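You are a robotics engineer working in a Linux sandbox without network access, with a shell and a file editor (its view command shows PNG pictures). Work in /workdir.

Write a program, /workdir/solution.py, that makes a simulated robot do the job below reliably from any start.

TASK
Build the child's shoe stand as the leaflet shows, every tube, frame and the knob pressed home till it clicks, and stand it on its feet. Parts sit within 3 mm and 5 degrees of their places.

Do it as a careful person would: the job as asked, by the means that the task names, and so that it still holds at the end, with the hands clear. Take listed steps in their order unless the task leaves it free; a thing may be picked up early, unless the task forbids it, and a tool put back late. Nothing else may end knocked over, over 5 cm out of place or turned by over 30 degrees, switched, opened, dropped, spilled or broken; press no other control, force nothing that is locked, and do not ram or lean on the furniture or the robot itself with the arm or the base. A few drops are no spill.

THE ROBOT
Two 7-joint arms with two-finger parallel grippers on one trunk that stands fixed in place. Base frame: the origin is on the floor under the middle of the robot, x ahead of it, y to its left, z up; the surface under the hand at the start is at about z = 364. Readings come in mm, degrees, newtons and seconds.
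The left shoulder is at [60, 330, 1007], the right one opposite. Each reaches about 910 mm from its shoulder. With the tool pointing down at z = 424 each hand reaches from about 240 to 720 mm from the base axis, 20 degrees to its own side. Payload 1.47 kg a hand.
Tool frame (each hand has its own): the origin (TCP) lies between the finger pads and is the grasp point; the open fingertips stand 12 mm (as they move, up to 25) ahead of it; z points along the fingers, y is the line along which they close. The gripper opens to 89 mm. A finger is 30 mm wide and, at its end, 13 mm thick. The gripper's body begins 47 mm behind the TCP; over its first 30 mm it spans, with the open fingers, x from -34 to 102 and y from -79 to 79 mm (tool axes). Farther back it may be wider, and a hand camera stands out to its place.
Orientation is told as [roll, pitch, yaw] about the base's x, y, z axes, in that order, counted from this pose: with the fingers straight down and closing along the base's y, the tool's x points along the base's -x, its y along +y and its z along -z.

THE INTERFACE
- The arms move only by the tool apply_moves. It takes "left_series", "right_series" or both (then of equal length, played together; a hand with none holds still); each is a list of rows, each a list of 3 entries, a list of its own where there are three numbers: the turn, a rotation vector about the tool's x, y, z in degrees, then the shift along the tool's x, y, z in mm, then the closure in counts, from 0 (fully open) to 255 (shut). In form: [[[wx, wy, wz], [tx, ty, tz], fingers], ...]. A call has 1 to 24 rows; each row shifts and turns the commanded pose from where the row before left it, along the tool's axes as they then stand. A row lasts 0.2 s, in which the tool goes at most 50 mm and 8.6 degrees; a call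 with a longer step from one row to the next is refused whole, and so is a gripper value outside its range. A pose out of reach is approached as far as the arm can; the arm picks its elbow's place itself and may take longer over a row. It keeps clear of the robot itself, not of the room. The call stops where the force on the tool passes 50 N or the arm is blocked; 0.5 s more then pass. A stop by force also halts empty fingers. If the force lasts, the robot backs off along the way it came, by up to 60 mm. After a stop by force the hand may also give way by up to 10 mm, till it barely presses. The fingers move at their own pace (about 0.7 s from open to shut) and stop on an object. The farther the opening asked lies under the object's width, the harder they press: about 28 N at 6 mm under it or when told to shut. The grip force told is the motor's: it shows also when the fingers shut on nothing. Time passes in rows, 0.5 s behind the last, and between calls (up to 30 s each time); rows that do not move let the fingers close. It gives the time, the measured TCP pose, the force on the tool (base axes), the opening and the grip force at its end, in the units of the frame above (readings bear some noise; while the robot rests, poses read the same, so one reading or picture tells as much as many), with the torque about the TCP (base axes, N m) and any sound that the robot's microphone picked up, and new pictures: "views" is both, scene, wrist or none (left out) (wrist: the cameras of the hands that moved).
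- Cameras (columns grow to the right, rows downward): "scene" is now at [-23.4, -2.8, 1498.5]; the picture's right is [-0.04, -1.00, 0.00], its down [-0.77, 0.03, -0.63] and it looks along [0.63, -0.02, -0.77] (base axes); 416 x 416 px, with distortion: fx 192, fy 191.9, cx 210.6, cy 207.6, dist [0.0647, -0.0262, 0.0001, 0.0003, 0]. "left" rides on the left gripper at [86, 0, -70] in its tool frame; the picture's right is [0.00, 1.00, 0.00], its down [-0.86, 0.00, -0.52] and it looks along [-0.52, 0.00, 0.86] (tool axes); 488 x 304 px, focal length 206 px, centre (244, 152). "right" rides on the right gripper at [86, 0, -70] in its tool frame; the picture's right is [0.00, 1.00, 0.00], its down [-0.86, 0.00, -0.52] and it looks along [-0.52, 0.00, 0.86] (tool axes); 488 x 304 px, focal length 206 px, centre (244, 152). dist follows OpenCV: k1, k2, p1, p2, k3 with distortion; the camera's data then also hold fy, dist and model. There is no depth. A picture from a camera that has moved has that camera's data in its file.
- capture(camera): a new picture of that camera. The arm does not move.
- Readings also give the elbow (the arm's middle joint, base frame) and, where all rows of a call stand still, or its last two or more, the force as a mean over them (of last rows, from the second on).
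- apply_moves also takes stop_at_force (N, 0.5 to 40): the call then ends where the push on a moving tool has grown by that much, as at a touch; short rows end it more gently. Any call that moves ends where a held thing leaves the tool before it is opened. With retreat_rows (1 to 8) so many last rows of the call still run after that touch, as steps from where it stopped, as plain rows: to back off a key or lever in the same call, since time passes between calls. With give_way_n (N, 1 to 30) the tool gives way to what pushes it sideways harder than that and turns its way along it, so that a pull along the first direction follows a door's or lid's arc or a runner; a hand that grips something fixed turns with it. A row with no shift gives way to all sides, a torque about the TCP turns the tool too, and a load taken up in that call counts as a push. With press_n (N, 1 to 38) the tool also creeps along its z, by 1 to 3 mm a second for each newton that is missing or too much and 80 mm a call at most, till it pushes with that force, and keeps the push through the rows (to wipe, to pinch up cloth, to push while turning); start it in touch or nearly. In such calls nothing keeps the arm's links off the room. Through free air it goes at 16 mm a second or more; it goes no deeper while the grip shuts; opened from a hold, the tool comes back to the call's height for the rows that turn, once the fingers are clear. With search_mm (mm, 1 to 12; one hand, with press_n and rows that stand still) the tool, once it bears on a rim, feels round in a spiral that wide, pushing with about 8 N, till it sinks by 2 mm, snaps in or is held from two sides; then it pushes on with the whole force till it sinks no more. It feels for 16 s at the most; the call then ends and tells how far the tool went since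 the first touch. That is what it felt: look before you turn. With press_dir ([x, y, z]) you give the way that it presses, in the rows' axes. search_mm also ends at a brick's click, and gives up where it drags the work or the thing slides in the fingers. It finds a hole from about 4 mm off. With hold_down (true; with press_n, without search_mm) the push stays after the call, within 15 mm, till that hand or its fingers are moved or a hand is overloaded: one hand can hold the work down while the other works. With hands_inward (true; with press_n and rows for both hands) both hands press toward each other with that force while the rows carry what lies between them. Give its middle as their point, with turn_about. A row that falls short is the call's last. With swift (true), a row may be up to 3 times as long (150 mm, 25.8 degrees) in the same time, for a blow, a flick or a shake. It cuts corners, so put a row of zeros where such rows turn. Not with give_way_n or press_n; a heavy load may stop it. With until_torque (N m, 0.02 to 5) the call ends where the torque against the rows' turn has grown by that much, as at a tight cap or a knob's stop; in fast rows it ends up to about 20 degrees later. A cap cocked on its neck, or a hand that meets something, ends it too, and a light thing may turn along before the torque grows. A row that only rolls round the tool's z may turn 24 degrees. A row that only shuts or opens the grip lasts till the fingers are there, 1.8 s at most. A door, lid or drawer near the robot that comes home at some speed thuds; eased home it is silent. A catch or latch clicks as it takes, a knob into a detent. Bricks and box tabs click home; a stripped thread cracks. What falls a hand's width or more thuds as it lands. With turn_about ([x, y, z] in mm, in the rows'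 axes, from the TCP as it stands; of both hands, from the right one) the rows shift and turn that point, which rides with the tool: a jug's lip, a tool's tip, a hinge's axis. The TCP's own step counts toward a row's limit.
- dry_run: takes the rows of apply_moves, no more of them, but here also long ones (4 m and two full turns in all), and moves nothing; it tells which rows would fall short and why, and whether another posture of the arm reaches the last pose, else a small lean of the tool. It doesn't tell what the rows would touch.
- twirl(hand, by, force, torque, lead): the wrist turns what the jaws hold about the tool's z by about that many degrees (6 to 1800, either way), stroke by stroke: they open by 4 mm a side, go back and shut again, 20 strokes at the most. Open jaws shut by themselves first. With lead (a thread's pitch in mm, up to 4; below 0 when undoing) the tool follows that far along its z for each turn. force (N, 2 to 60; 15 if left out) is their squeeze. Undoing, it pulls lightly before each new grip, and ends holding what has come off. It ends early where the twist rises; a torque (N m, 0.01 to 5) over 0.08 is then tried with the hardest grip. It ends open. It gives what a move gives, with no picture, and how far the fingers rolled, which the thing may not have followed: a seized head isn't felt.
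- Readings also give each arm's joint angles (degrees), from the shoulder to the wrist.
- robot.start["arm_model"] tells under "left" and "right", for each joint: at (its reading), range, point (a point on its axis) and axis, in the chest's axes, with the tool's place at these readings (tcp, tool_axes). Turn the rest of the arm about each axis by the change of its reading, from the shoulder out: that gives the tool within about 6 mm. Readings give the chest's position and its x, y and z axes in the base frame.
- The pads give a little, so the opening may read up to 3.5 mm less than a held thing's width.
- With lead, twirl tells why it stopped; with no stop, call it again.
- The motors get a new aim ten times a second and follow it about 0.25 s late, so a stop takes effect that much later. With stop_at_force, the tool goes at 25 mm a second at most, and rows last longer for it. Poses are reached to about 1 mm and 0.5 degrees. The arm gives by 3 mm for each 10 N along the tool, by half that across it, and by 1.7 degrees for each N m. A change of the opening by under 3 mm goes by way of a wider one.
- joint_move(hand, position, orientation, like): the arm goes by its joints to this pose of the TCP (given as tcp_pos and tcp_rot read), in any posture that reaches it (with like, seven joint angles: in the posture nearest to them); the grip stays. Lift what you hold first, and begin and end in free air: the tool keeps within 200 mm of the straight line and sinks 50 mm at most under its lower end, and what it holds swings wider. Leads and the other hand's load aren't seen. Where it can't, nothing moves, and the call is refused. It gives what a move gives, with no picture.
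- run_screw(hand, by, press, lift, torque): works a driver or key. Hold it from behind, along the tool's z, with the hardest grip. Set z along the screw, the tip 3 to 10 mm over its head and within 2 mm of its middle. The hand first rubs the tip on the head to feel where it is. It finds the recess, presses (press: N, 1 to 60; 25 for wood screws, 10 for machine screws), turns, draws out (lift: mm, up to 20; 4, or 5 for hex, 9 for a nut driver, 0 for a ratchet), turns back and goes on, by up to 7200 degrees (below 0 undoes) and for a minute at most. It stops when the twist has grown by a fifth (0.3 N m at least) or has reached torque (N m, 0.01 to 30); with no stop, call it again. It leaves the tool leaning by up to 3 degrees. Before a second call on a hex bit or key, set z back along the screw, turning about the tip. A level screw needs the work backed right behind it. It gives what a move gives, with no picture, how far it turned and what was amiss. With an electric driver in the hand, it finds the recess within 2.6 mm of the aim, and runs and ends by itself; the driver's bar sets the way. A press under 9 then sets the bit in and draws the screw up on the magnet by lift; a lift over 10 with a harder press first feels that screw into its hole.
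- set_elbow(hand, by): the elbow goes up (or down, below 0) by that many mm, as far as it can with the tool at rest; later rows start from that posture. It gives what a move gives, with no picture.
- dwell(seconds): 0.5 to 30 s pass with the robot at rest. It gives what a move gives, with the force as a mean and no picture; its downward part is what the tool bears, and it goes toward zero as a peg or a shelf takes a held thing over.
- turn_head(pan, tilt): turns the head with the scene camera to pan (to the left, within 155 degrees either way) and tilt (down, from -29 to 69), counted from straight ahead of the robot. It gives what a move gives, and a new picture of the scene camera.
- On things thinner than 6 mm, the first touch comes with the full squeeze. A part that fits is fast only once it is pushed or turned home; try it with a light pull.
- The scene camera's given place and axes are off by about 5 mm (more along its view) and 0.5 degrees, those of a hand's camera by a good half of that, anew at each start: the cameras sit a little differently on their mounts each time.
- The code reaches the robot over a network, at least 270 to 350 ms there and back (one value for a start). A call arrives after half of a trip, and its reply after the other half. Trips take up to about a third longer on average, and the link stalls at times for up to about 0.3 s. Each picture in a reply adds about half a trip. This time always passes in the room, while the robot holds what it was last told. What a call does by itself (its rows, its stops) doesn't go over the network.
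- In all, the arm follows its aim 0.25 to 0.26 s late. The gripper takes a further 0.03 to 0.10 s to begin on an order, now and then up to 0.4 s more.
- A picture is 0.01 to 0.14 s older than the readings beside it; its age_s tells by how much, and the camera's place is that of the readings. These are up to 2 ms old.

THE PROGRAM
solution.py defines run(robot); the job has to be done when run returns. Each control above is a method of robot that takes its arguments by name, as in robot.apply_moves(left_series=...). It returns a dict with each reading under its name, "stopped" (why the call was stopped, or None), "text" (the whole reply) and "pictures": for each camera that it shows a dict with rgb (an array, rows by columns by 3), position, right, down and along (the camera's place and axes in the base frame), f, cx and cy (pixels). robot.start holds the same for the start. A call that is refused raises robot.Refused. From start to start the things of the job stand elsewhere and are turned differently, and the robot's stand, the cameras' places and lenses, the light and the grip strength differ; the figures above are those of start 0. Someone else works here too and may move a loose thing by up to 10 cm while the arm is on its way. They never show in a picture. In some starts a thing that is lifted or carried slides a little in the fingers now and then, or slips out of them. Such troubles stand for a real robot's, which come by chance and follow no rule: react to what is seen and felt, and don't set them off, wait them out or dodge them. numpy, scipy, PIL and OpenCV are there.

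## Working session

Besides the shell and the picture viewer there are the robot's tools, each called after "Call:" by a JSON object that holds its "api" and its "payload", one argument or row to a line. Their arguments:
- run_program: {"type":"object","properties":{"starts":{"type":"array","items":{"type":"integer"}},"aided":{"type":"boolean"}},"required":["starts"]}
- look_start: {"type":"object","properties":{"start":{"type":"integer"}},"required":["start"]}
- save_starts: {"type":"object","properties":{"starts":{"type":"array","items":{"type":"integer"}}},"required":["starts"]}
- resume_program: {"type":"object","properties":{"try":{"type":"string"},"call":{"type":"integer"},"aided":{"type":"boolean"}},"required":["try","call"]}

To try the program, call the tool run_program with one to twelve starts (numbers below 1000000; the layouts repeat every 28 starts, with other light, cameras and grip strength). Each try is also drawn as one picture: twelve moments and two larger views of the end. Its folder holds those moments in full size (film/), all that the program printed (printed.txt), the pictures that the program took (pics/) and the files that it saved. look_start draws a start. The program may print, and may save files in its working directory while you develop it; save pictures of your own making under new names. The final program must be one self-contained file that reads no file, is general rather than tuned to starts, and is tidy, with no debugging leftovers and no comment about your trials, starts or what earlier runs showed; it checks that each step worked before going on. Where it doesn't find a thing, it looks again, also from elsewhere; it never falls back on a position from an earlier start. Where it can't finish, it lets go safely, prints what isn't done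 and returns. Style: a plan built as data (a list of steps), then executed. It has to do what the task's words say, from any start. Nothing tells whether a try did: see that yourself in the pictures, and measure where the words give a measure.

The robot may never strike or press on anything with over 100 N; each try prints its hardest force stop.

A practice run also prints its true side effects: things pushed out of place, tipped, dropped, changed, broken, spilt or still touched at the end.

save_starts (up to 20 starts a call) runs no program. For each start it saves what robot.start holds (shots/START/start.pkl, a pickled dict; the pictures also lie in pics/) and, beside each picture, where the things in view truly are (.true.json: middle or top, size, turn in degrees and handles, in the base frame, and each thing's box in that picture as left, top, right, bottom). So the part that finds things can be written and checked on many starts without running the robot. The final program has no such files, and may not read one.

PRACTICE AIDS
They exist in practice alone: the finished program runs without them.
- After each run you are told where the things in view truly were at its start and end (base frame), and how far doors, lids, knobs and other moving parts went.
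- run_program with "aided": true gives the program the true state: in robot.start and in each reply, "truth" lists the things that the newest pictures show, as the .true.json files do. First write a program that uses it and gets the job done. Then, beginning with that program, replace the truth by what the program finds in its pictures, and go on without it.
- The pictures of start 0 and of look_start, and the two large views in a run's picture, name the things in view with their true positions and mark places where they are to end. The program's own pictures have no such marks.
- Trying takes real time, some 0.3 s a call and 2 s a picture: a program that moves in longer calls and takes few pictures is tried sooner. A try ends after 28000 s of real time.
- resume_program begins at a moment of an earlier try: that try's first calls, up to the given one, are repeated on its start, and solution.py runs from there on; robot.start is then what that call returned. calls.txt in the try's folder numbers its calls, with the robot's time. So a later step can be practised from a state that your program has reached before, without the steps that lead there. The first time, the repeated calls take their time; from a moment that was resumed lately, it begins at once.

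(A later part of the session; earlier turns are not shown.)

```bash
cd /workdir && wc -l src/*.py && cat src/a_core.py src/b_parts.py
```

```text
  117 src/a_core.py
   71 src/b_parts.py
  253 src/c_vision.py
  217 src/d_plan.py
  142 src/e_arm.py
  204 src/f_bench.py
  579 src/g_job.py
 1583 total
"""Builds the child's shoe stand and stands it on its feet.

The stand is built lying down, apex toward the robot, between the two parts boards:
blue frame, five tubes, white frame, five tubes, red frame, knob. It is then raised
by its handrail. Lengths are in mm, angles in degrees, poses are 4 x 4 matrices.
"""
import contextlib
import itertools

import cv2
import numpy as np
from scipy.spatial.transform import Rotation


class Trouble(Exception):
    """A step did not work."""


# ------------------------------------------------------------------ geometry

def rigid(rotation=None, place=(0, 0, 0)):
    pose = np.eye(4)
    if rotation is not None:
        pose[:3, :3] = rotation
    pose[:3, 3] = place
    return pose


def turn(vector):
    return Rotation.from_rotvec(np.asarray(vector, float), degrees=True).as_matrix()


def turn_of(rotation):
    return Rotation.from_matrix(rotation[:3, :3]).as_rotvec(degrees=True)


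def flat(x, y, z, yaw):
    return rigid(turn([0, 0, yaw]), [x, y, z])


def shifted(pose, x=0.0, y=0.0, z=0.0):
    return rigid(None, [x, y, z]) @ pose


def inv(pose):
    return rigid(pose[:3, :3].T, -pose[:3, :3].T @ pose[:3, 3])


def apply(pose, points):
    return np.asarray(points, float) @ pose[:3, :3].T + pose[:3, 3]


def norm(vector):
    return float(np.linalg.norm(vector))


def unit(vectors):
    return vectors / np.maximum(np.linalg.norm(vectors, axis=-1, keepdims=True), 1e-9)


def across(vectors, axes):
    """The parts of the vectors that are square to the axes."""
    return vectors - (vectors * axes).sum(-1, keepdims=True) * axes


def wrap(angle):
    return (angle + 180) % 360 - 180


def heading(vector):
    return float(np.degrees(np.arctan2(vector[1], vector[0])))


def yaw_of(pose):
    return heading(pose[:3, 0])


def lean_of(pose):
    return float(np.degrees(np.arccos(np.clip(pose[2, 2], -1, 1))))


def gap(a, b):
    """Distance and angle between two poses."""
    return norm(a[:3, 3] - b[:3, 3]), norm(turn_of(inv(a) @ b))


def blend(a, b, share):
    return rigid(a[:3, :3] @ turn(share * turn_of(inv(a) @ b)),
                 a[:3, 3] + share * (b[:3, 3] - a[:3, 3]))


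def between(poses, step, angle):
    """The way through the poses in short steps, without the first pose."""
    way = []
    for a, b in zip(poses, poses[1:]):
        distance, turned = gap(a, b)
        count = max(1, int(np.ceil(max(distance / step, turned / angle))))
        way += [blend(a, b, (i + 1) / count) for i in range(count)]
    return way


def tool_at(place, azimuth, tilt):
    """Fingers tilted from straight down toward the azimuth, the camera on top."""
    a, t = np.radians([azimuth, tilt])
    x = np.array([np.cos(t) * np.cos(a), np.cos(t) * np.sin(a), np.sin(t)])
    z = np.array([np.sin(t) * np.cos(a), np.sin(t) * np.sin(a), -np.cos(t)])
    return rigid(np.array([x, np.cross(z, x), z]).T, place)


TOOL_ZERO = np.diag([-1.0, 1.0, -1.0])
MOUNT = rigid(np.array([[0, 1, 0], [-0.855, 0, -0.5186], [-0.5186, 0, 0.855]]).T, [86, 0, -70])


def tool_looking(target, distance, azimuth, tilt):
    """The tool pose whose camera has the target in the middle of its picture."""
    tool = tool_at([0, 0, 0], azimuth, tilt)
    return shifted(tool, *(np.asarray(target, float) - apply(tool @ MOUNT, [0, 0, distance])))


# ------------------------------------------------------------------ the parts
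# A frame's own axes: x from the feet to the apex, z up from its underside.

TABLE_GUESS = 740.0
SOCKETS = np.array([[-80, 48], [-80, -48], [35, 48], [35, -48], [110, 0]], float)
APEX = 4
FOOT, KNEE, RAIL, BAR = -125.0, 70.0, 78.0, 11.6
TUBE_LENGTH, SOCKET_DEPTH = 140.0, 12.0
SHELF, HANDRAIL = 13.0, 18.0
BAR_HEIGHT = {"blue": 13.0, "white": 13.0, "red": 17.5}
BOSS_HEIGHT = {"blue": 20.0, "white": 30.0, "red": 18.0}
LEVEL = {"blue": 0.0, "white": 136.0, "red": 282.0, "knob": 300.0}
BOARD_HEIGHT, HOLE_PITCH, HOLE_ROW, HOLE_FLOOR = 27.0, 47.0, 30.0, 5.0
KNOB_HEIGHT, KNOB_WIDTH = 30.0, 27.5
STAND_LENGTH = 300.0
BARS = [((FOOT, s * RAIL), (KNEE + 2, s * RAIL)) for s in (1, -1)] \
    + [((KNEE, s * RAIL), (110, 0)) for s in (1, -1)] \
    + [((u, -RAIL), (u, RAIL)) for u in (-80, 35)]


def bar(a, b, width, low, high):
    a, b = np.array(a, float), np.array(b, float)
    side = np.array([a[1] - b[1], b[0] - a[0]]) * width / 2 / norm(b - a)
    return np.array([[*q, z] for z in (low, high) for q in (a + side, b + side, b - side, a - side)])


def drum(middle, radius, low, high, corners=24):
    angles = np.arange(corners) * 2 * np.pi / corners
    return np.array([[middle[0] + radius * np.cos(a), middle[1] + radius * np.sin(a), z]
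                     for z in (low, high) for a in angles])


class Shape:
    """Convex pieces: those whose outline is traced, and those that only hide edges."""

    def __init__(self, colour, traced, hiding=(), top=0.0):
        self.colour, self.traced, self.hiding, self.top = colour, list(traced), list(hiding), top
        self.pieces = self.traced + self.hiding


def frame_shape(colour):
    high, boss = BAR_HEIGHT[colour], BOSS_HEIGHT[colour]
    radii = [12.0] * 4 + [14.5]
    if colour == "white":       # only its top faces stand out from the table
        return Shape(colour, [bar(a, b, BAR, high, high) for a, b in BARS]
                     + [drum(s, r, boss - 0.5, boss - 0.5) for s, r in zip(SOCKETS, radii)],
                     [drum(s, r - 0.6, 0, boss - 1) for s, r in zip(SOCKETS, radii)], high)
    peg = [drum(SOCKETS[APEX], 4.5, boss, boss + 11)] if colour == "red" else []
    return Shape(colour, [bar(a, b, BAR, 0.5, high) for a, b in BARS]
                 + [drum(s, r, 0.5, boss - 0.5) for s, r in zip(SOCKETS, radii)], peg, high)


SHAPES = {colour: frame_shape(colour) for colour in BAR_HEIGHT}
SHAPES["board"] = Shape("wood", [bar((-119.8, 0), (119.8, 0), 119.6, 0.5, BOARD_HEIGHT - 0.5)],
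                        top=BOARD_HEIGHT)
SHAPES["knob"] = Shape("pale", [drum((0, 0), 13.6, KNOB_HEIGHT - 0.4, KNOB_HEIGHT - 0.4, 36)], top=KNOB_HEIGHT)


def finger_pieces(opening):
    """The fingers and their links in the tool frame, with some margin."""
    pieces = []
    for side in (1, -1):
        inner = max(opening / 2 - 2, 0)
        tip = 26 - 11 * (opening / 89) ** 2
        for boxes in ([(17, inner, inner + 13, tip), (18, inner, inner + 22, -20)],
                      [(20, inner, inner + 27, -17), (22, inner * 0.6, inner * 0.6 + 62, -52)]):
            pieces.append(np.array([[x, side * y, z] for half, near, far, z in boxes
                                    for x in (half, -half) for y in (near, far)]))
    return pieces
```

```bash
cd /workdir && cat src/g_job.py
```

```text
# ------------------------------------------------------------------ the job

TUBE_GRIP = TUBE_LENGTH - 14        # where a tube is held, from its lower end
TUBE_OPENING, KNOB_OPENING, RAIL_OPENING = 38.0, 55.0, 50.0
KNOB_GRIP = 24.0
GOOD_GRASP = 34.0


def tube_balls(width):
    return np.array([[0, 0, z, width / 2] for z in np.linspace(6, TUBE_LENGTH - 6, 12)])


class Job:
    def __init__(self, robot):
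        self.link = Link(robot)
        self.arms = {name: Arm(self.link, name) for name in SIDE}
        self.head = Eye()
        self.bench = Bench()

    # ---------------------------------------------------------- moving about

    def travel(self, arm, goal, **options):
        """Takes a hand and its load to a pose, after the other hand has made way."""
        for other in self.arms.values():
            if other is not arm:
                self.park(other)
        boxes = self.bench.boxes(self.bench.piece(arm.load.name) if arm.load else ())
        arm.go(*find_way(arm.name, arm.aim, goal, arm.balls, boxes), **options)

    def park(self, arm):
        if gap(arm.pose, arm.rest)[0] < 10:
            return
        boxes = self.bench.boxes(self.bench.piece(arm.load.name) if arm.load else ())
        try:
            arm.go(*find_way(arm.name, arm.aim, arm.rest, arm.balls, boxes), step=48, angle=8.4)
        except Trouble:
            arm.move(shifted(arm.aim, x=-40, z=max(40, 1180 - arm.aim[2, 3])))
            arm.swing(arm.rest)
        if not arm.load and max(abs(np.array(arm.reading("joint angles"))[[2, 4, 6]])) > 45:
            with contextlib.suppress(Trouble):
                arm.swing(arm.rest)

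    def holder(self, name):
        return next((arm for arm in self.arms.values() if arm.holds and arm.load.name == name), None)

    def release(self, arm, opening, rise):
        arm.grip(closure_for(opening))
        arm.load = None
        arm.go(shifted(arm.aim, z=rise), step=25)

    # ---------------------------------------------------------- looking

    def look(self, arm):
        view = arm.look()
        if arm.holds and arm.load.name in self.bench.poses:
            self.bench.move(arm.load.name, arm.pose @ arm.load.pose)
        return view

    def overview(self, pan=0, tilt=45):
        for arm in self.arms.values():
            self.park(arm)
        return View(self.link.call("turn_head", pan=pan, tilt=tilt)["pictures"]["scene"], self.head)

    def rough_layout(self, view):
        found = {colour: search(view, colour, self.bench.z)[0] for colour in FRAMES}
        boards = sorted(search(view, "board", self.bench.z, count=2), key=lambda item: -item[1][1, 3])
        found.update(zip(SIDE, boards))
        if len(found) < 5 or min(score for score, _ in found.values()) < 0.06:
            return None
        return {name: pose for name, (_, pose) in found.items()}

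    def survey(self):
        bench = self.bench
        for arm in self.arms.values():
            arm.swing(arm.rest)
        for pan, tilt in ((0, 45), (12, 38), (-12, 52)):
            scene = self.overview(pan, tilt)
            rough = self.rough_layout(scene)
            if rough:
                break
        else:
            raise Trouble("the frames and the boards were not all found")
        bench.poses = dict(rough)
        middle = (rough["left"][:3, 3] + rough["right"][:3, 3]) / 2
        all_views = []
        for arm in self.arms.values():
            views = []
            for x, y, distance, azimuth, tilt in ((70, 190, 400, 0, 31), (30, 60, 340, -85, 28),
                                                  (30, 150, 340, 55, 25), (80, 130, 380, -20, 55)):
                self.travel(arm, tool_looking(middle + [x, arm.side * y, 0], distance, arm.side * azimuth, tilt),
                            step=48, angle=8.4)
                views.append(arm.look())
            for name, pose in bench.poses.items():
                if arm.side * (pose[1, 3] - middle[1]) > -100:
                    fit = bench.spot(views[0], name, pose[:3, 3], 130)
                    bench.poses[name] = fit.pose if fit else pose
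            bench.calibrate(views)
            bench.read_stock(views, arm.name)
            all_views += views
        bench.align(scene, rough)
        bench.near, bench.far, bench.sides, bench.leaflet = table_limits(
            scene, bench.z, middle[1], [box_corners(item) for item in bench.things()])
        self.note_knob(all_views)
        log({k: np.round(six(v)[[0, 1, 2, 5]], 1).tolist() for k, v in bench.poses.items()}, bench.near, bench.far, bench.sides, bench.leaflet, six(self.head.error))  # DEV

    def note_knob(self, views):
        """Looks for the knob on the boards; it counts as found where two views agree."""
        bench = self.bench
        fits = [bench.spot(view, "knob", bench.poses[board][:3, 3], 135) for view in views for board in SIDE]
        poses = [fit.pose for fit in fits if fit]
        agreed = [pose for pose in poses if sum(gap(pose, other)[0] < 5 for other in poses) > 1]
        log('knobs', [np.round(p[:3, 3]).tolist() for p in poses])  # DEV
        if agreed or poses:
            bench.poses["knob"] = (agreed or poses)[0]

    def find(self, name):
        """Looks for a thing that is not where it was: there, then from the head, then all over the table."""
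        bench = self.bench
        places = [bench.poses[name][:3, 3]] if name in bench.poses else []

        def from_head():
            view = self.overview()
            for z in bench.levels(name):
                for _, pose in search(view, kind(name), z, (bench.near, bench.far + 80, *bench.sides), 2):
                    if bench.plausible(name, pose):
                        yield pose[:3, 3]

        sweep = [np.array([x, y, bench.z]) for y in np.linspace(bench.sides[0] + 170, bench.sides[1] - 170, 4)
                 for x in (bench.near + 110, bench.far - 130)]
        for place in itertools.chain(places, from_head(), sweep):
            arm = next((arm for arm in self.arms.values() if arm.load), self.arms["left" if place[1] > 0 else "right"])
            for turned in (0, 50):
                azimuth = outward(arm.name, place) + arm.side * turned
                tools = [tool_looking(place, distance, azimuth, tilt)
                         for distance in (300, 360, 430) for tilt in (35, 45, 55, 65)]
                tool = next((tool for tool in tools if spare_reach(arm.name, tool) > 10
                             and room([tool], arm.balls, bench.boxes([name]), arm.name) > 25), None)
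                if tool is None:
                    continue
                self.travel(arm, tool)
                fit = bench.spot(self.look(arm), name, place, 220)
                log('  find', name, place, fit and (six(fit.pose), fit.count, fit.share))  # DEV
                if fit:
                    return bench.move(name, fit.pose)
        raise Trouble(f"{NAMES[name]} was not found")

    def approach(self, name, choose):
        """Brings a hand to where choose() wants it, looks, and goes on till the thing stays put."""
        bench, sure = self.bench, False
        for _ in range(5):
            arm, hover, choice = choose()
            before = bench.poses[name]
            self.travel(arm, hover)
            shown = bench.update(self.look(arm), name)
            if not shown and not sure:
                self.find(name)
            distance, turned = gap(before, bench.poses[name])
            if (shown or sure) and distance < 12 and turned < 5:
                return arm, choice
            sure = distance < 5 and turned < 2
        raise Trouble(f"{NAMES[name]} did not stay in place")

    def review(self):
        """Checks from the head that no frame or board has been moved, and finds those that have."""
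        bench, view = self.bench, self.overview()
        for name in [name for name in (*FRAMES, *SIDE) if name not in bench.built]:
            x, y = bench.poses[name][:2, 3]
            there = search(view, kind(name), bench.z, (x - 12, x + 12, y - 12, y + 12))[0][0]
            best, pose = search(view, kind(name), bench.z, (x - 130, x + 130, y - 130, y + 130))[0]
            log('  review', name, there, best, gap(pose, bench.poses[name])[0])  # DEV
            if best > 1.3 * there:
                if name in SIDE and abs(wrap(yaw_of(pose) - yaw_of(bench.poses[name]))) > 90:
                    pose = pose @ flat(0, 0, 0, 180)
                bench.poses[name] = pose
                self.find(name)

    # ---------------------------------------------------------- taking and pressing home

    def take(self, arm, tool, load, pose):
        """Comes straight down on a part that lies at this pose, and grips it."""
        high = arm.pose[2, 3] - tool[2, 3]
        arm.settle(shifted(tool, z=high), within=1.0)
        if arm.press(high, 4, step=5) and arm.pose[2, 3] > tool[2, 3] + 4:
            arm.go(shifted(arm.aim, z=50))
            raise Trouble(f"something was in the way of the {arm.name} hand")
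        opening = arm.opening
        arm.grip(SHUT)
        arm.load = load
        load.pose = inv(arm.pose) @ pose
        log('  took', load.name, arm.opening, six(inv(tool) @ arm.pose))  # DEV
        if not arm.holds:
            self.release(arm, opening, 60)
            raise Trouble(f"the {arm.name} hand did not get hold of {NAMES[load.name]}")
        load.pose[1, 3] -= (inv(arm.pose) @ tool)[1, 3]

    def press_home(self, arm, home, clear, forces):
        """Lowers the load, from so far over its home, till it clicks. Returns whether it did."""
        tool, heard = home @ inv(arm.load.pose), self.link.snaps()
        arm.settle(shifted(tool, z=clear))
        for force in forces:
            arm.press(arm.pose[2, 3] - tool[2, 3] + 4 + force, force)
            high = arm.pose[2, 3] - tool[2, 3]
            log('  press', force, arm.pose[:3, 3] - tool[:3, 3], arm.force, arm.opening, self.link.snaps() - heard)  # DEV
            if self.link.snaps() > heard or not arm.holds or high < -8:
                break
            if high > 7:
                arm.move(arm.aim, rest=2, press_n=12, search_mm=7, press_dir=(-arm.aim[2, :3]).tolist())
                arm.aim = arm.pose
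                log('  search', arm.pose[:3, 3] - tool[:3, 3], arm.force, self.link.snaps() - heard, self.link.state['text'][-250:])  # DEV
                if self.link.snaps() > heard or arm.pose[2, 3] - tool[2, 3] > 7:
                    break
        if self.link.snaps() == heard:
            arm.go(shifted(arm.pose, z=tool[2, 3] + clear + 5 - arm.pose[2, 3]), step=15)
        return self.link.snaps() > heard

    # ---------------------------------------------------------- frames

    def plan_frame(self, colour, goal):
        """A hand, a grasp and a way for a frame: to its goal, or else to where it can be gripped better."""
        bench = self.bench
        start, boxes = bench.poses[colour], bench.boxes([colour])
        for worst in (GOOD_GRASP, np.inf):
            plan = plan_carry(colour, start, goal, boxes, worst)
            if plan:
                return plan, goal
            for place in itertools.islice(bench.free_places(colour, frame_balls(colour), start), 60):
                plan = plan_carry(colour, place, goal, boxes, worst - 2) and plan_carry(colour, start, place, boxes)
                if plan:
                    return plan, place
        raise Trouble(f"no way was found for {NAMES[colour]}")

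    def see_load(self, arm):
        """Corrects how a frame lies in the fingers; returns the view."""
        view, name = arm.look(), arm.load.name
        fit = self.bench.fit([view], name, arm.pose @ arm.load.pose, FREE)
        if not fit.good(90, 0.7):
            slides = [rigid(turn([0, angle, 0]), [x, 0, 0]) for angle in range(-25, 26, 5) for x in (-10, 0, 10)]
            fit = max([fit] + [self.bench.fit([view], name, arm.pose @ slide @ arm.load.pose, FREE) for slide in slides],
                      key=lambda fit: fit.count * fit.share)
        log('  in hand', six(inv(arm.pose) @ fit.pose @ inv(arm.load.pose)), fit.count, fit.share, arm.opening)  # DEV
        if not arm.holds or not fit.good(60, 0.5):
            raise Trouble(f"{NAMES[name]} is not as it should be in the fingers")
        arm.load.pose = inv(arm.pose) @ fit.pose
        self.bench.move(name, fit.pose)
        return view

    def carry_frame(self, colour, goal):
        """Takes a frame to just over its goal, laying it down on the way if need be."""
        bench = self.bench

        def choose():
            (hand, grasp, way), end = self.plan_frame(colour, goal)
            log('  plan', hand, grasp[:3, 3], heading(grasp[:3, 1]) + 90, np.degrees(np.arccos(-grasp[2, 2])), len(way), six(end))  # DEV
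            self.arms[hand].closure = closure_for(BAR_OPENING)
            return self.arms[hand], shifted(bench.poses[colour], z=45) @ grasp, (grasp, way, end)

        for _ in range(3):
            arm, (grasp, way, end) = self.approach(colour, choose)
            pose = bench.poses[colour]
            self.take(arm, pose @ grasp, Load(colour, BAR, None, frame_balls(colour)), pose)
            way = [shifted(pose, z=way[1][2, 3] - way[0][2, 3])] + way[2:]
            arm.go(way[0] @ inv(arm.load.pose), step=20)
            self.see_load(arm)
            arm.go(*[step @ inv(arm.load.pose) for step in between(way, 30, 7)], step=50, angle=8)
            if end is goal:
                return arm
            self.lay_down(arm, end)
        raise Trouble(f"{NAMES[colour]} could not be brought to its place")

    def lay_down(self, arm, pose):
        """Lays the frame that hovers over this place on the table."""
        colour = arm.load.name
        self.see_load(arm)
        arm.go(shifted(pose, z=10) @ inv(arm.load.pose))
        arm.press(16, 3)
        self.bench.poses[colour] = pose
        self.release(arm, BAR_OPENING, 70)
        if not self.bench.update(arm.look(), colour):
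            self.find(colour)

    def lay_base(self):
        bench = self.bench
        site = bench.choose_site()
        self.lay_down(self.carry_frame("blue", site), site)
        if gap(bench.poses["blue"], site)[0] > 20:
            raise Trouble("the blue frame is not where it should lie")
        bench.built.append("blue")

    def fit_frame(self, colour):
        bench, below = self.bench, self.bench.built[-1]
        self.review()
        arm = self.carry_frame(colour, shifted(bench.poses["blue"], z=LEVEL[colour]))

        def home():
            return shifted(bench.poses["blue"], z=LEVEL[colour])

        for _ in range(5):
            if not bench.update(self.see_load(arm), below):
                self.find(below)
            if gap(home(), shifted(arm.pose @ arm.load.pose, z=-FRAME_HOVER))[0] > 12:
                self.travel(arm, shifted(home(), z=FRAME_HOVER) @ inv(arm.load.pose))
            elif self.press_home(arm, home(), 17, (5, 10, 18)):
                break
        else:
            raise Trouble(f"{NAMES[colour]} did not click home")
        bench.poses[colour] = home()
        bench.built.append(colour)
        self.release(arm, BAR_OPENING, 70)
        bench.update(arm.look(), colour)

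    # ---------------------------------------------------------- tubes

    def choose_tube(self, colour, socket):
        """(hand, board, hole, tool in the hole's axes) for the handiest tube of the socket's kind."""
        bench = self.bench
        width = HANDRAIL if socket == APEX else SHELF
        over = apply(bench.seat(colour, socket), [0, 0, TUBE_GRIP + 50])
        choices = []
        for hand, board, turned in itertools.product(SIDE, SIDE, (0, 30, -30, 60, -60)):
            for place in [place for place, there in bench.stock[board].items() if there == width]:
                top = apply(bench.hole(board, place), [0, 0, TUBE_GRIP])
                square = yaw_of(bench.poses[board]) + 90
                azimuth = square + 180 * (abs(wrap(square - outward(hand, top))) > 90) + turned
                tilts = least_tilt(hand, [over]), least_tilt(hand, [top, top + [0, 0, 50]], azimuth)
                if all(tilts):
                    cost = max(tilts) + 0.3 * abs(turned) + 0.02 * SIDE[board] * top[1] + 25 * (hand != board) \
                        + 22 * ((board == "left") != (colour == "blue"))
                    choices.append((cost, hand, board, place, tool_at(top, azimuth, max(tilts))))
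        for _, hand, board, place, tool in sorted(choices, key=lambda item: item[0]):
            if room([tool, shifted(tool, z=25), shifted(tool, z=50)], hand_balls(TUBE_OPENING), bench.boxes(), hand) > 1:
                return hand, board, place, inv(bench.hole(board, place)) @ tool
        raise Trouble("no tube is left within reach")

    def take_tube(self, colour, socket):
        """Draws a tube from a board; returns the hand that holds it."""
        bench = self.bench
        hand, board, place, tool = self.choose_tube(colour, socket)
        arm, width = self.arms[hand], bench.stock[board][place]
        arm.closure = closure_for(TUBE_OPENING)
        self.approach(board, lambda: (arm, shifted(bench.hole(board, place) @ tool, z=50), None))
        pose = bench.hole(board, place)
        self.take(arm, pose @ tool, Load("tube", width, None, tube_balls(width)), pose)
        del bench.stock[board][place]
        arm.go(shifted(arm.aim, z=50), step=15)
        return arm

    def fit_upright(self, arm, colour, home, clear):
        """Presses a held tube or the knob home at a place on a frame."""
        bench = self.bench

        def aim():
            pose = bench.poses[colour] @ home
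            tool = pose @ inv(arm.load.pose)
            spin = outward(arm.name, tool[:3, 3]) - heading(tool[:3, 1]) - 90
            return pose @ flat(0, 0, 0, spin)

        for _ in range(4):
            self.approach(colour, lambda: (arm, shifted(aim(), z=clear + 25) @ inv(arm.load.pose), None))
            if not arm.holds:
                raise Trouble(f"{NAMES[arm.load.name]} slipped from the fingers")
            if self.press_home(arm, aim(), clear, (10, 20)):
                return
        raise Trouble(f"{NAMES[arm.load.name]} did not click home")

    def fit_tube(self, colour, socket):
        arm = self.holder("tube") or self.take_tube(colour, socket)
        self.fit_upright(arm, colour, inv(self.bench.poses[colour]) @ self.bench.seat(colour, socket), 22)
        self.bench.filled[colour].add(socket)
        self.release(arm, TUBE_OPENING, 45)

    # ---------------------------------------------------------- the knob

    def take_knob(self, home):
        bench = self.bench
        if "knob" not in bench.poses:
            self.find("knob")

        def grasp():
            cap = apply(bench.poses["knob"], [0, 0, KNOB_GRIP])
            places = [shifted(bench.poses["red"] @ home, z=KNOB_GRIP + 45)[:3, 3], cap]
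            choices = [(tilt + 0.1 * abs(turned) + 0.02 * abs(cap[1] - SHOULDER[hand][1]), hand,
                        tool_at(cap, outward(hand, cap) + turned, tilt) @ rigid(None, [0, 0, -8]))
                       for hand in SIDE for turned in (0, 30, -30, 60, -60, 90, -90)
                       for tilt in range(least_tilt(hand, places, tilts=range(20, 60, 5)) or 60, 60, 5)]
            for _, hand, tool in sorted(choices, key=lambda item: item[0]):
                if spare_reach(hand, tool) > 10 and room([tool, shifted(tool, z=35), shifted(tool, z=70)],
                                                         hand_balls(KNOB_OPENING), bench.boxes(["knob"]), hand) > 3:
                    self.arms[hand].closure = closure_for(KNOB_OPENING)
                    return self.arms[hand], shifted(tool, z=55), inv(bench.poses["knob"]) @ tool
            raise Trouble("the knob is out of reach")

        arm, tool = self.approach("knob", grasp)
        pose = bench.poses["knob"]
        self.take(arm, pose @ tool, Load("knob", KNOB_WIDTH, None, np.array([[0, 0, 15, 15.0]])), pose)
        arm.go(shifted(arm.aim, z=50), step=20)
        return arm

    def fit_knob(self):
        bench = self.bench
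        home = flat(*SOCKETS[APEX], BOSS_HEIGHT["red"], 0)
        arm = self.holder("knob") or self.take_knob(home)
        self.fit_upright(arm, "red", home, 18)
        bench.poses["knob"] = bench.poses["red"] @ home
        bench.built.append("knob")
        self.release(arm, KNOB_OPENING, 45)

    # ---------------------------------------------------------- raising the stand

    def plan_raising(self):
        """The hand, its pose in front of the handrail, and its grasp in the blue frame's axes."""
        bench = self.bench
        base = bench.poses["blue"]
        way = raising_way(base, bench.standing_place())
        choices = []
        for hand, height, turned, tilt in itertools.product(SIDE, (190, 115), (0, 10, 20, 30, 40), (85, 95, 105, 112, 120)):
            grasp = tool_at([*SOCKETS[APEX], height], 180 - SIDE[hand] * turned, tilt)
            spare = min(spare_reach(hand, way[-1] @ grasp), 45)
            if spare > 5:
                choices.append((0.4 * turned + 0.2 * abs(tilt - 100) + 25 * (height < 150) - 0.4 * spare, hand, grasp))
        for _, hand, grasp in sorted(choices, key=lambda item: item[0])[:40]:
            arm, ready = self.arms[hand], base @ grasp @ rigid(None, [0, 0, -70])
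            approach = find_way(hand, arm.aim, ready, hand_balls(RAIL_OPENING), bench.boxes())
            if arm.can_follow(*approach, *[pose @ grasp for pose in way[::2]]):
                log('  raise', hand, grasp[:3, 3], heading(grasp[:3, 1]) + 90, np.degrees(np.arccos(-grasp[2, 2])))  # DEV
                return arm, ready, grasp
        raise Trouble("no hand can raise the stand")

    def see_stand(self):
        """Finds from the head how the stand rests; returns whether it is on its feet."""
        bench, view = self.bench, self.overview()
        middle = apply(bench.poses["blue"], [0, 0, STAND_LENGTH / 2])
        attitudes = [flat(0, 0, 0, 0), rigid(turn([0, -90, 0]), [STAND_LENGTH / 2, 0, -FOOT])]
        points = frame_balls("blue")[:, :3]

        def score(poses):
            return sum(np.minimum(view.sample(view.map(colour), view.project(
                (poses[:, None, :3, :3] @ (points + [0, 0, LEVEL[colour]])[None, :, :, None])[..., 0]
                + poses[:, None, :3, 3])), 0.4).mean(1) for colour in ("blue", "red"))

        along = heading(bench.poses["blue"][:3, 1]) - 90
        turned = np.array([flat(0, 0, bench.z, along + yaw) @ attitude for yaw in range(-30, 31, 6) for attitude in attitudes])
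        batches = [shifted(turned, middle[0] + x, middle[1] + y) for x in range(-160, 161, 8) for y in range(-80, 81, 8)]
        poses, scores = np.vstack(batches), np.concatenate([score(batch) for batch in batches])
        log('  stand seen', scores.max(), six(poses[scores.argmax()]))  # DEV
        if scores.max() < 0.35:
            raise Trouble("the stand was not found on its feet or lying as it was built")
        bench.move("blue", poses[scores.argmax()])
        return lean_of(bench.poses["blue"]) > 45

    def raise_stand(self):
        bench = self.bench
        if self.see_stand():
            return
        self.find("red")
        for arm in self.arms.values():
            self.park(arm)
        arm, ready, grasp = self.plan_raising()
        arm.closure = closure_for(RAIL_OPENING)
        self.travel(arm, ready)
        base = bench.poses["blue"]
        if arm.move(base @ grasp, step=5, stop_at_force=4):
            arm.go(ready)
            raise Trouble("something was in the way of the hand at the handrail")
        arm.grip(SHUT)
        arm.load = Load("red", HANDRAIL, inv(arm.pose) @ bench.poses["red"], np.zeros((0, 4)))
        if not arm.holds:
            raise Trouble("the hand did not get hold of the handrail")
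        way = [pose @ flat(0, 0, LEVEL["red"], 0) for pose in raising_way(base, bench.standing_place())]
        arm.go(*[pose @ inv(arm.load.pose) for pose in way[1:]], step=30, angle=5.1)
        for _ in range(3):
            self.see_load(arm)
            if gap(bench.poses["red"], way[-1])[1] < 2.5:
                break
            arm.move(way[-1] @ inv(arm.load.pose), step=15, angle=3)
        arm.press(STAND_LIFT + 20, 3)
        log('  down', six(inv(way[-1]) @ arm.pose @ arm.load.pose), arm.force)  # DEV
        bench.move("red", shifted(way[-1], z=-STAND_LIFT))
        self.let_go(arm)
        if not self.see_stand():
            raise Trouble("the stand is not on its feet")

    def let_go(self, arm):
        """Opens the fingers and draws them back along their own line."""
        arm.grip(closure_for(min(89, arm.load.width + 36)))
        arm.load = None
        arm.move(arm.aim @ rigid(None, [0, 0, -80]))

    # ---------------------------------------------------------- trouble

    def put_down(self, arm):
        """Brings a load down on the table, on a free place if it can get to one, and lets go."""
        bench, load = self.bench, arm.load
        pose = arm.pose @ load.pose
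        with contextlib.suppress(Trouble):
            if load.name not in bench.built:
                for place in itertools.islice(bench.free_places(load.name, load.balls, pose), 25):
                    tool = shifted(place, z=FRAME_HOVER) @ inv(load.pose)
                    if spare_reach(arm.name, tool) > 5 and room([tool], arm.balls, bench.boxes([load.name]), arm.name) > 8:
                        self.travel(arm, tool)
                        break
        for _ in range(4):
            if arm.press(100, 3, step=5):
                break
        if load.name in bench.poses:
            bench.move(load.name, arm.pose @ load.pose)
            if load.name not in bench.built:
                bench.poses[load.name] = flat(*bench.poses[load.name][:2, 3], bench.z, yaw_of(bench.poses[load.name]))
        self.let_go(arm)

    def recover(self, keep):
        """Takes the hands away; a tube or the knob may be kept in the fingers for another attempt."""
        for arm in self.arms.values():
            if arm.load:
                log('  recover', arm.load.name, arm.opening, six(arm.pose))  # DEV
                arm.look()  # DEV
            if arm.holds and not (keep and arm.load.name in ("tube", "knob")):
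                self.put_down(arm)
            elif arm.load and not arm.holds:
                name = arm.load.name
                if name in self.bench.poses and name not in self.bench.built:
                    pose = arm.pose @ arm.load.pose
                    self.bench.poses[name] = flat(*pose[:2, 3], self.bench.z, yaw_of(pose))
                self.let_go(arm)
            self.park(arm)


NAMES = {"blue": "the blue frame", "white": "the white frame", "red": "the red frame", "knob": "the knob",
         "left": "the left board", "right": "the right board", "tube": "a tube"}
SOCKET_NAMES = ("a lower shelf tube", "the other lower shelf tube", "an upper shelf tube",
                "the other upper shelf tube", "a handrail tube")


def tube_steps(colour, order):
    return [(f"press {SOCKET_NAMES[i]} into {NAMES[colour]}", Job.fit_tube, (colour, socket))
            for i, socket in enumerate(order)]


PLAN = [
    ("find the parts", Job.survey, ()),
    ("lay the blue frame in front", Job.lay_base, ()),
    *tube_steps("blue", (0, 1, 2, 3, APEX)),
    ("press the white frame on", Job.fit_frame, ("white",)),
    *tube_steps("white", (1, 0, 3, 2, APEX)),
    ("press the red frame on", Job.fit_frame, ("red",)),
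    ("press the knob on", Job.fit_knob, ()),
    ("stand it on its feet", Job.raise_stand, ()),
]
ATTEMPTS = 4


def carry_out(job, action, arguments):
    """Does one step, again if need be. Returns what went wrong in the end, or None."""
    trouble = None
    for attempt in range(ATTEMPTS):
        try:
            action(job, *arguments)
            return None
        except Trouble as error:
            trouble = error
            log('TROUBLE', job.link.robot.n, error)  # DEV
        try:
            job.recover(keep=attempt < ATTEMPTS - 1)
        except Trouble as error:
            trouble = error
            log('TROUBLE in recovery', job.link.robot.n, error)  # DEV
    return trouble


def run(robot):
    job = Job(robot)
    for number, (text, action, arguments) in enumerate(PLAN):
        if dev_step(job, number, text): continue  # DEV
        trouble = carry_out(job, action, arguments)
        if trouble:
            print(f"Stopped: {trouble}. Not done: " + "; ".join(step[0] for step in PLAN[number:]) + ".")
            return
    print("The shoe stand is built and stands on its feet.")
```

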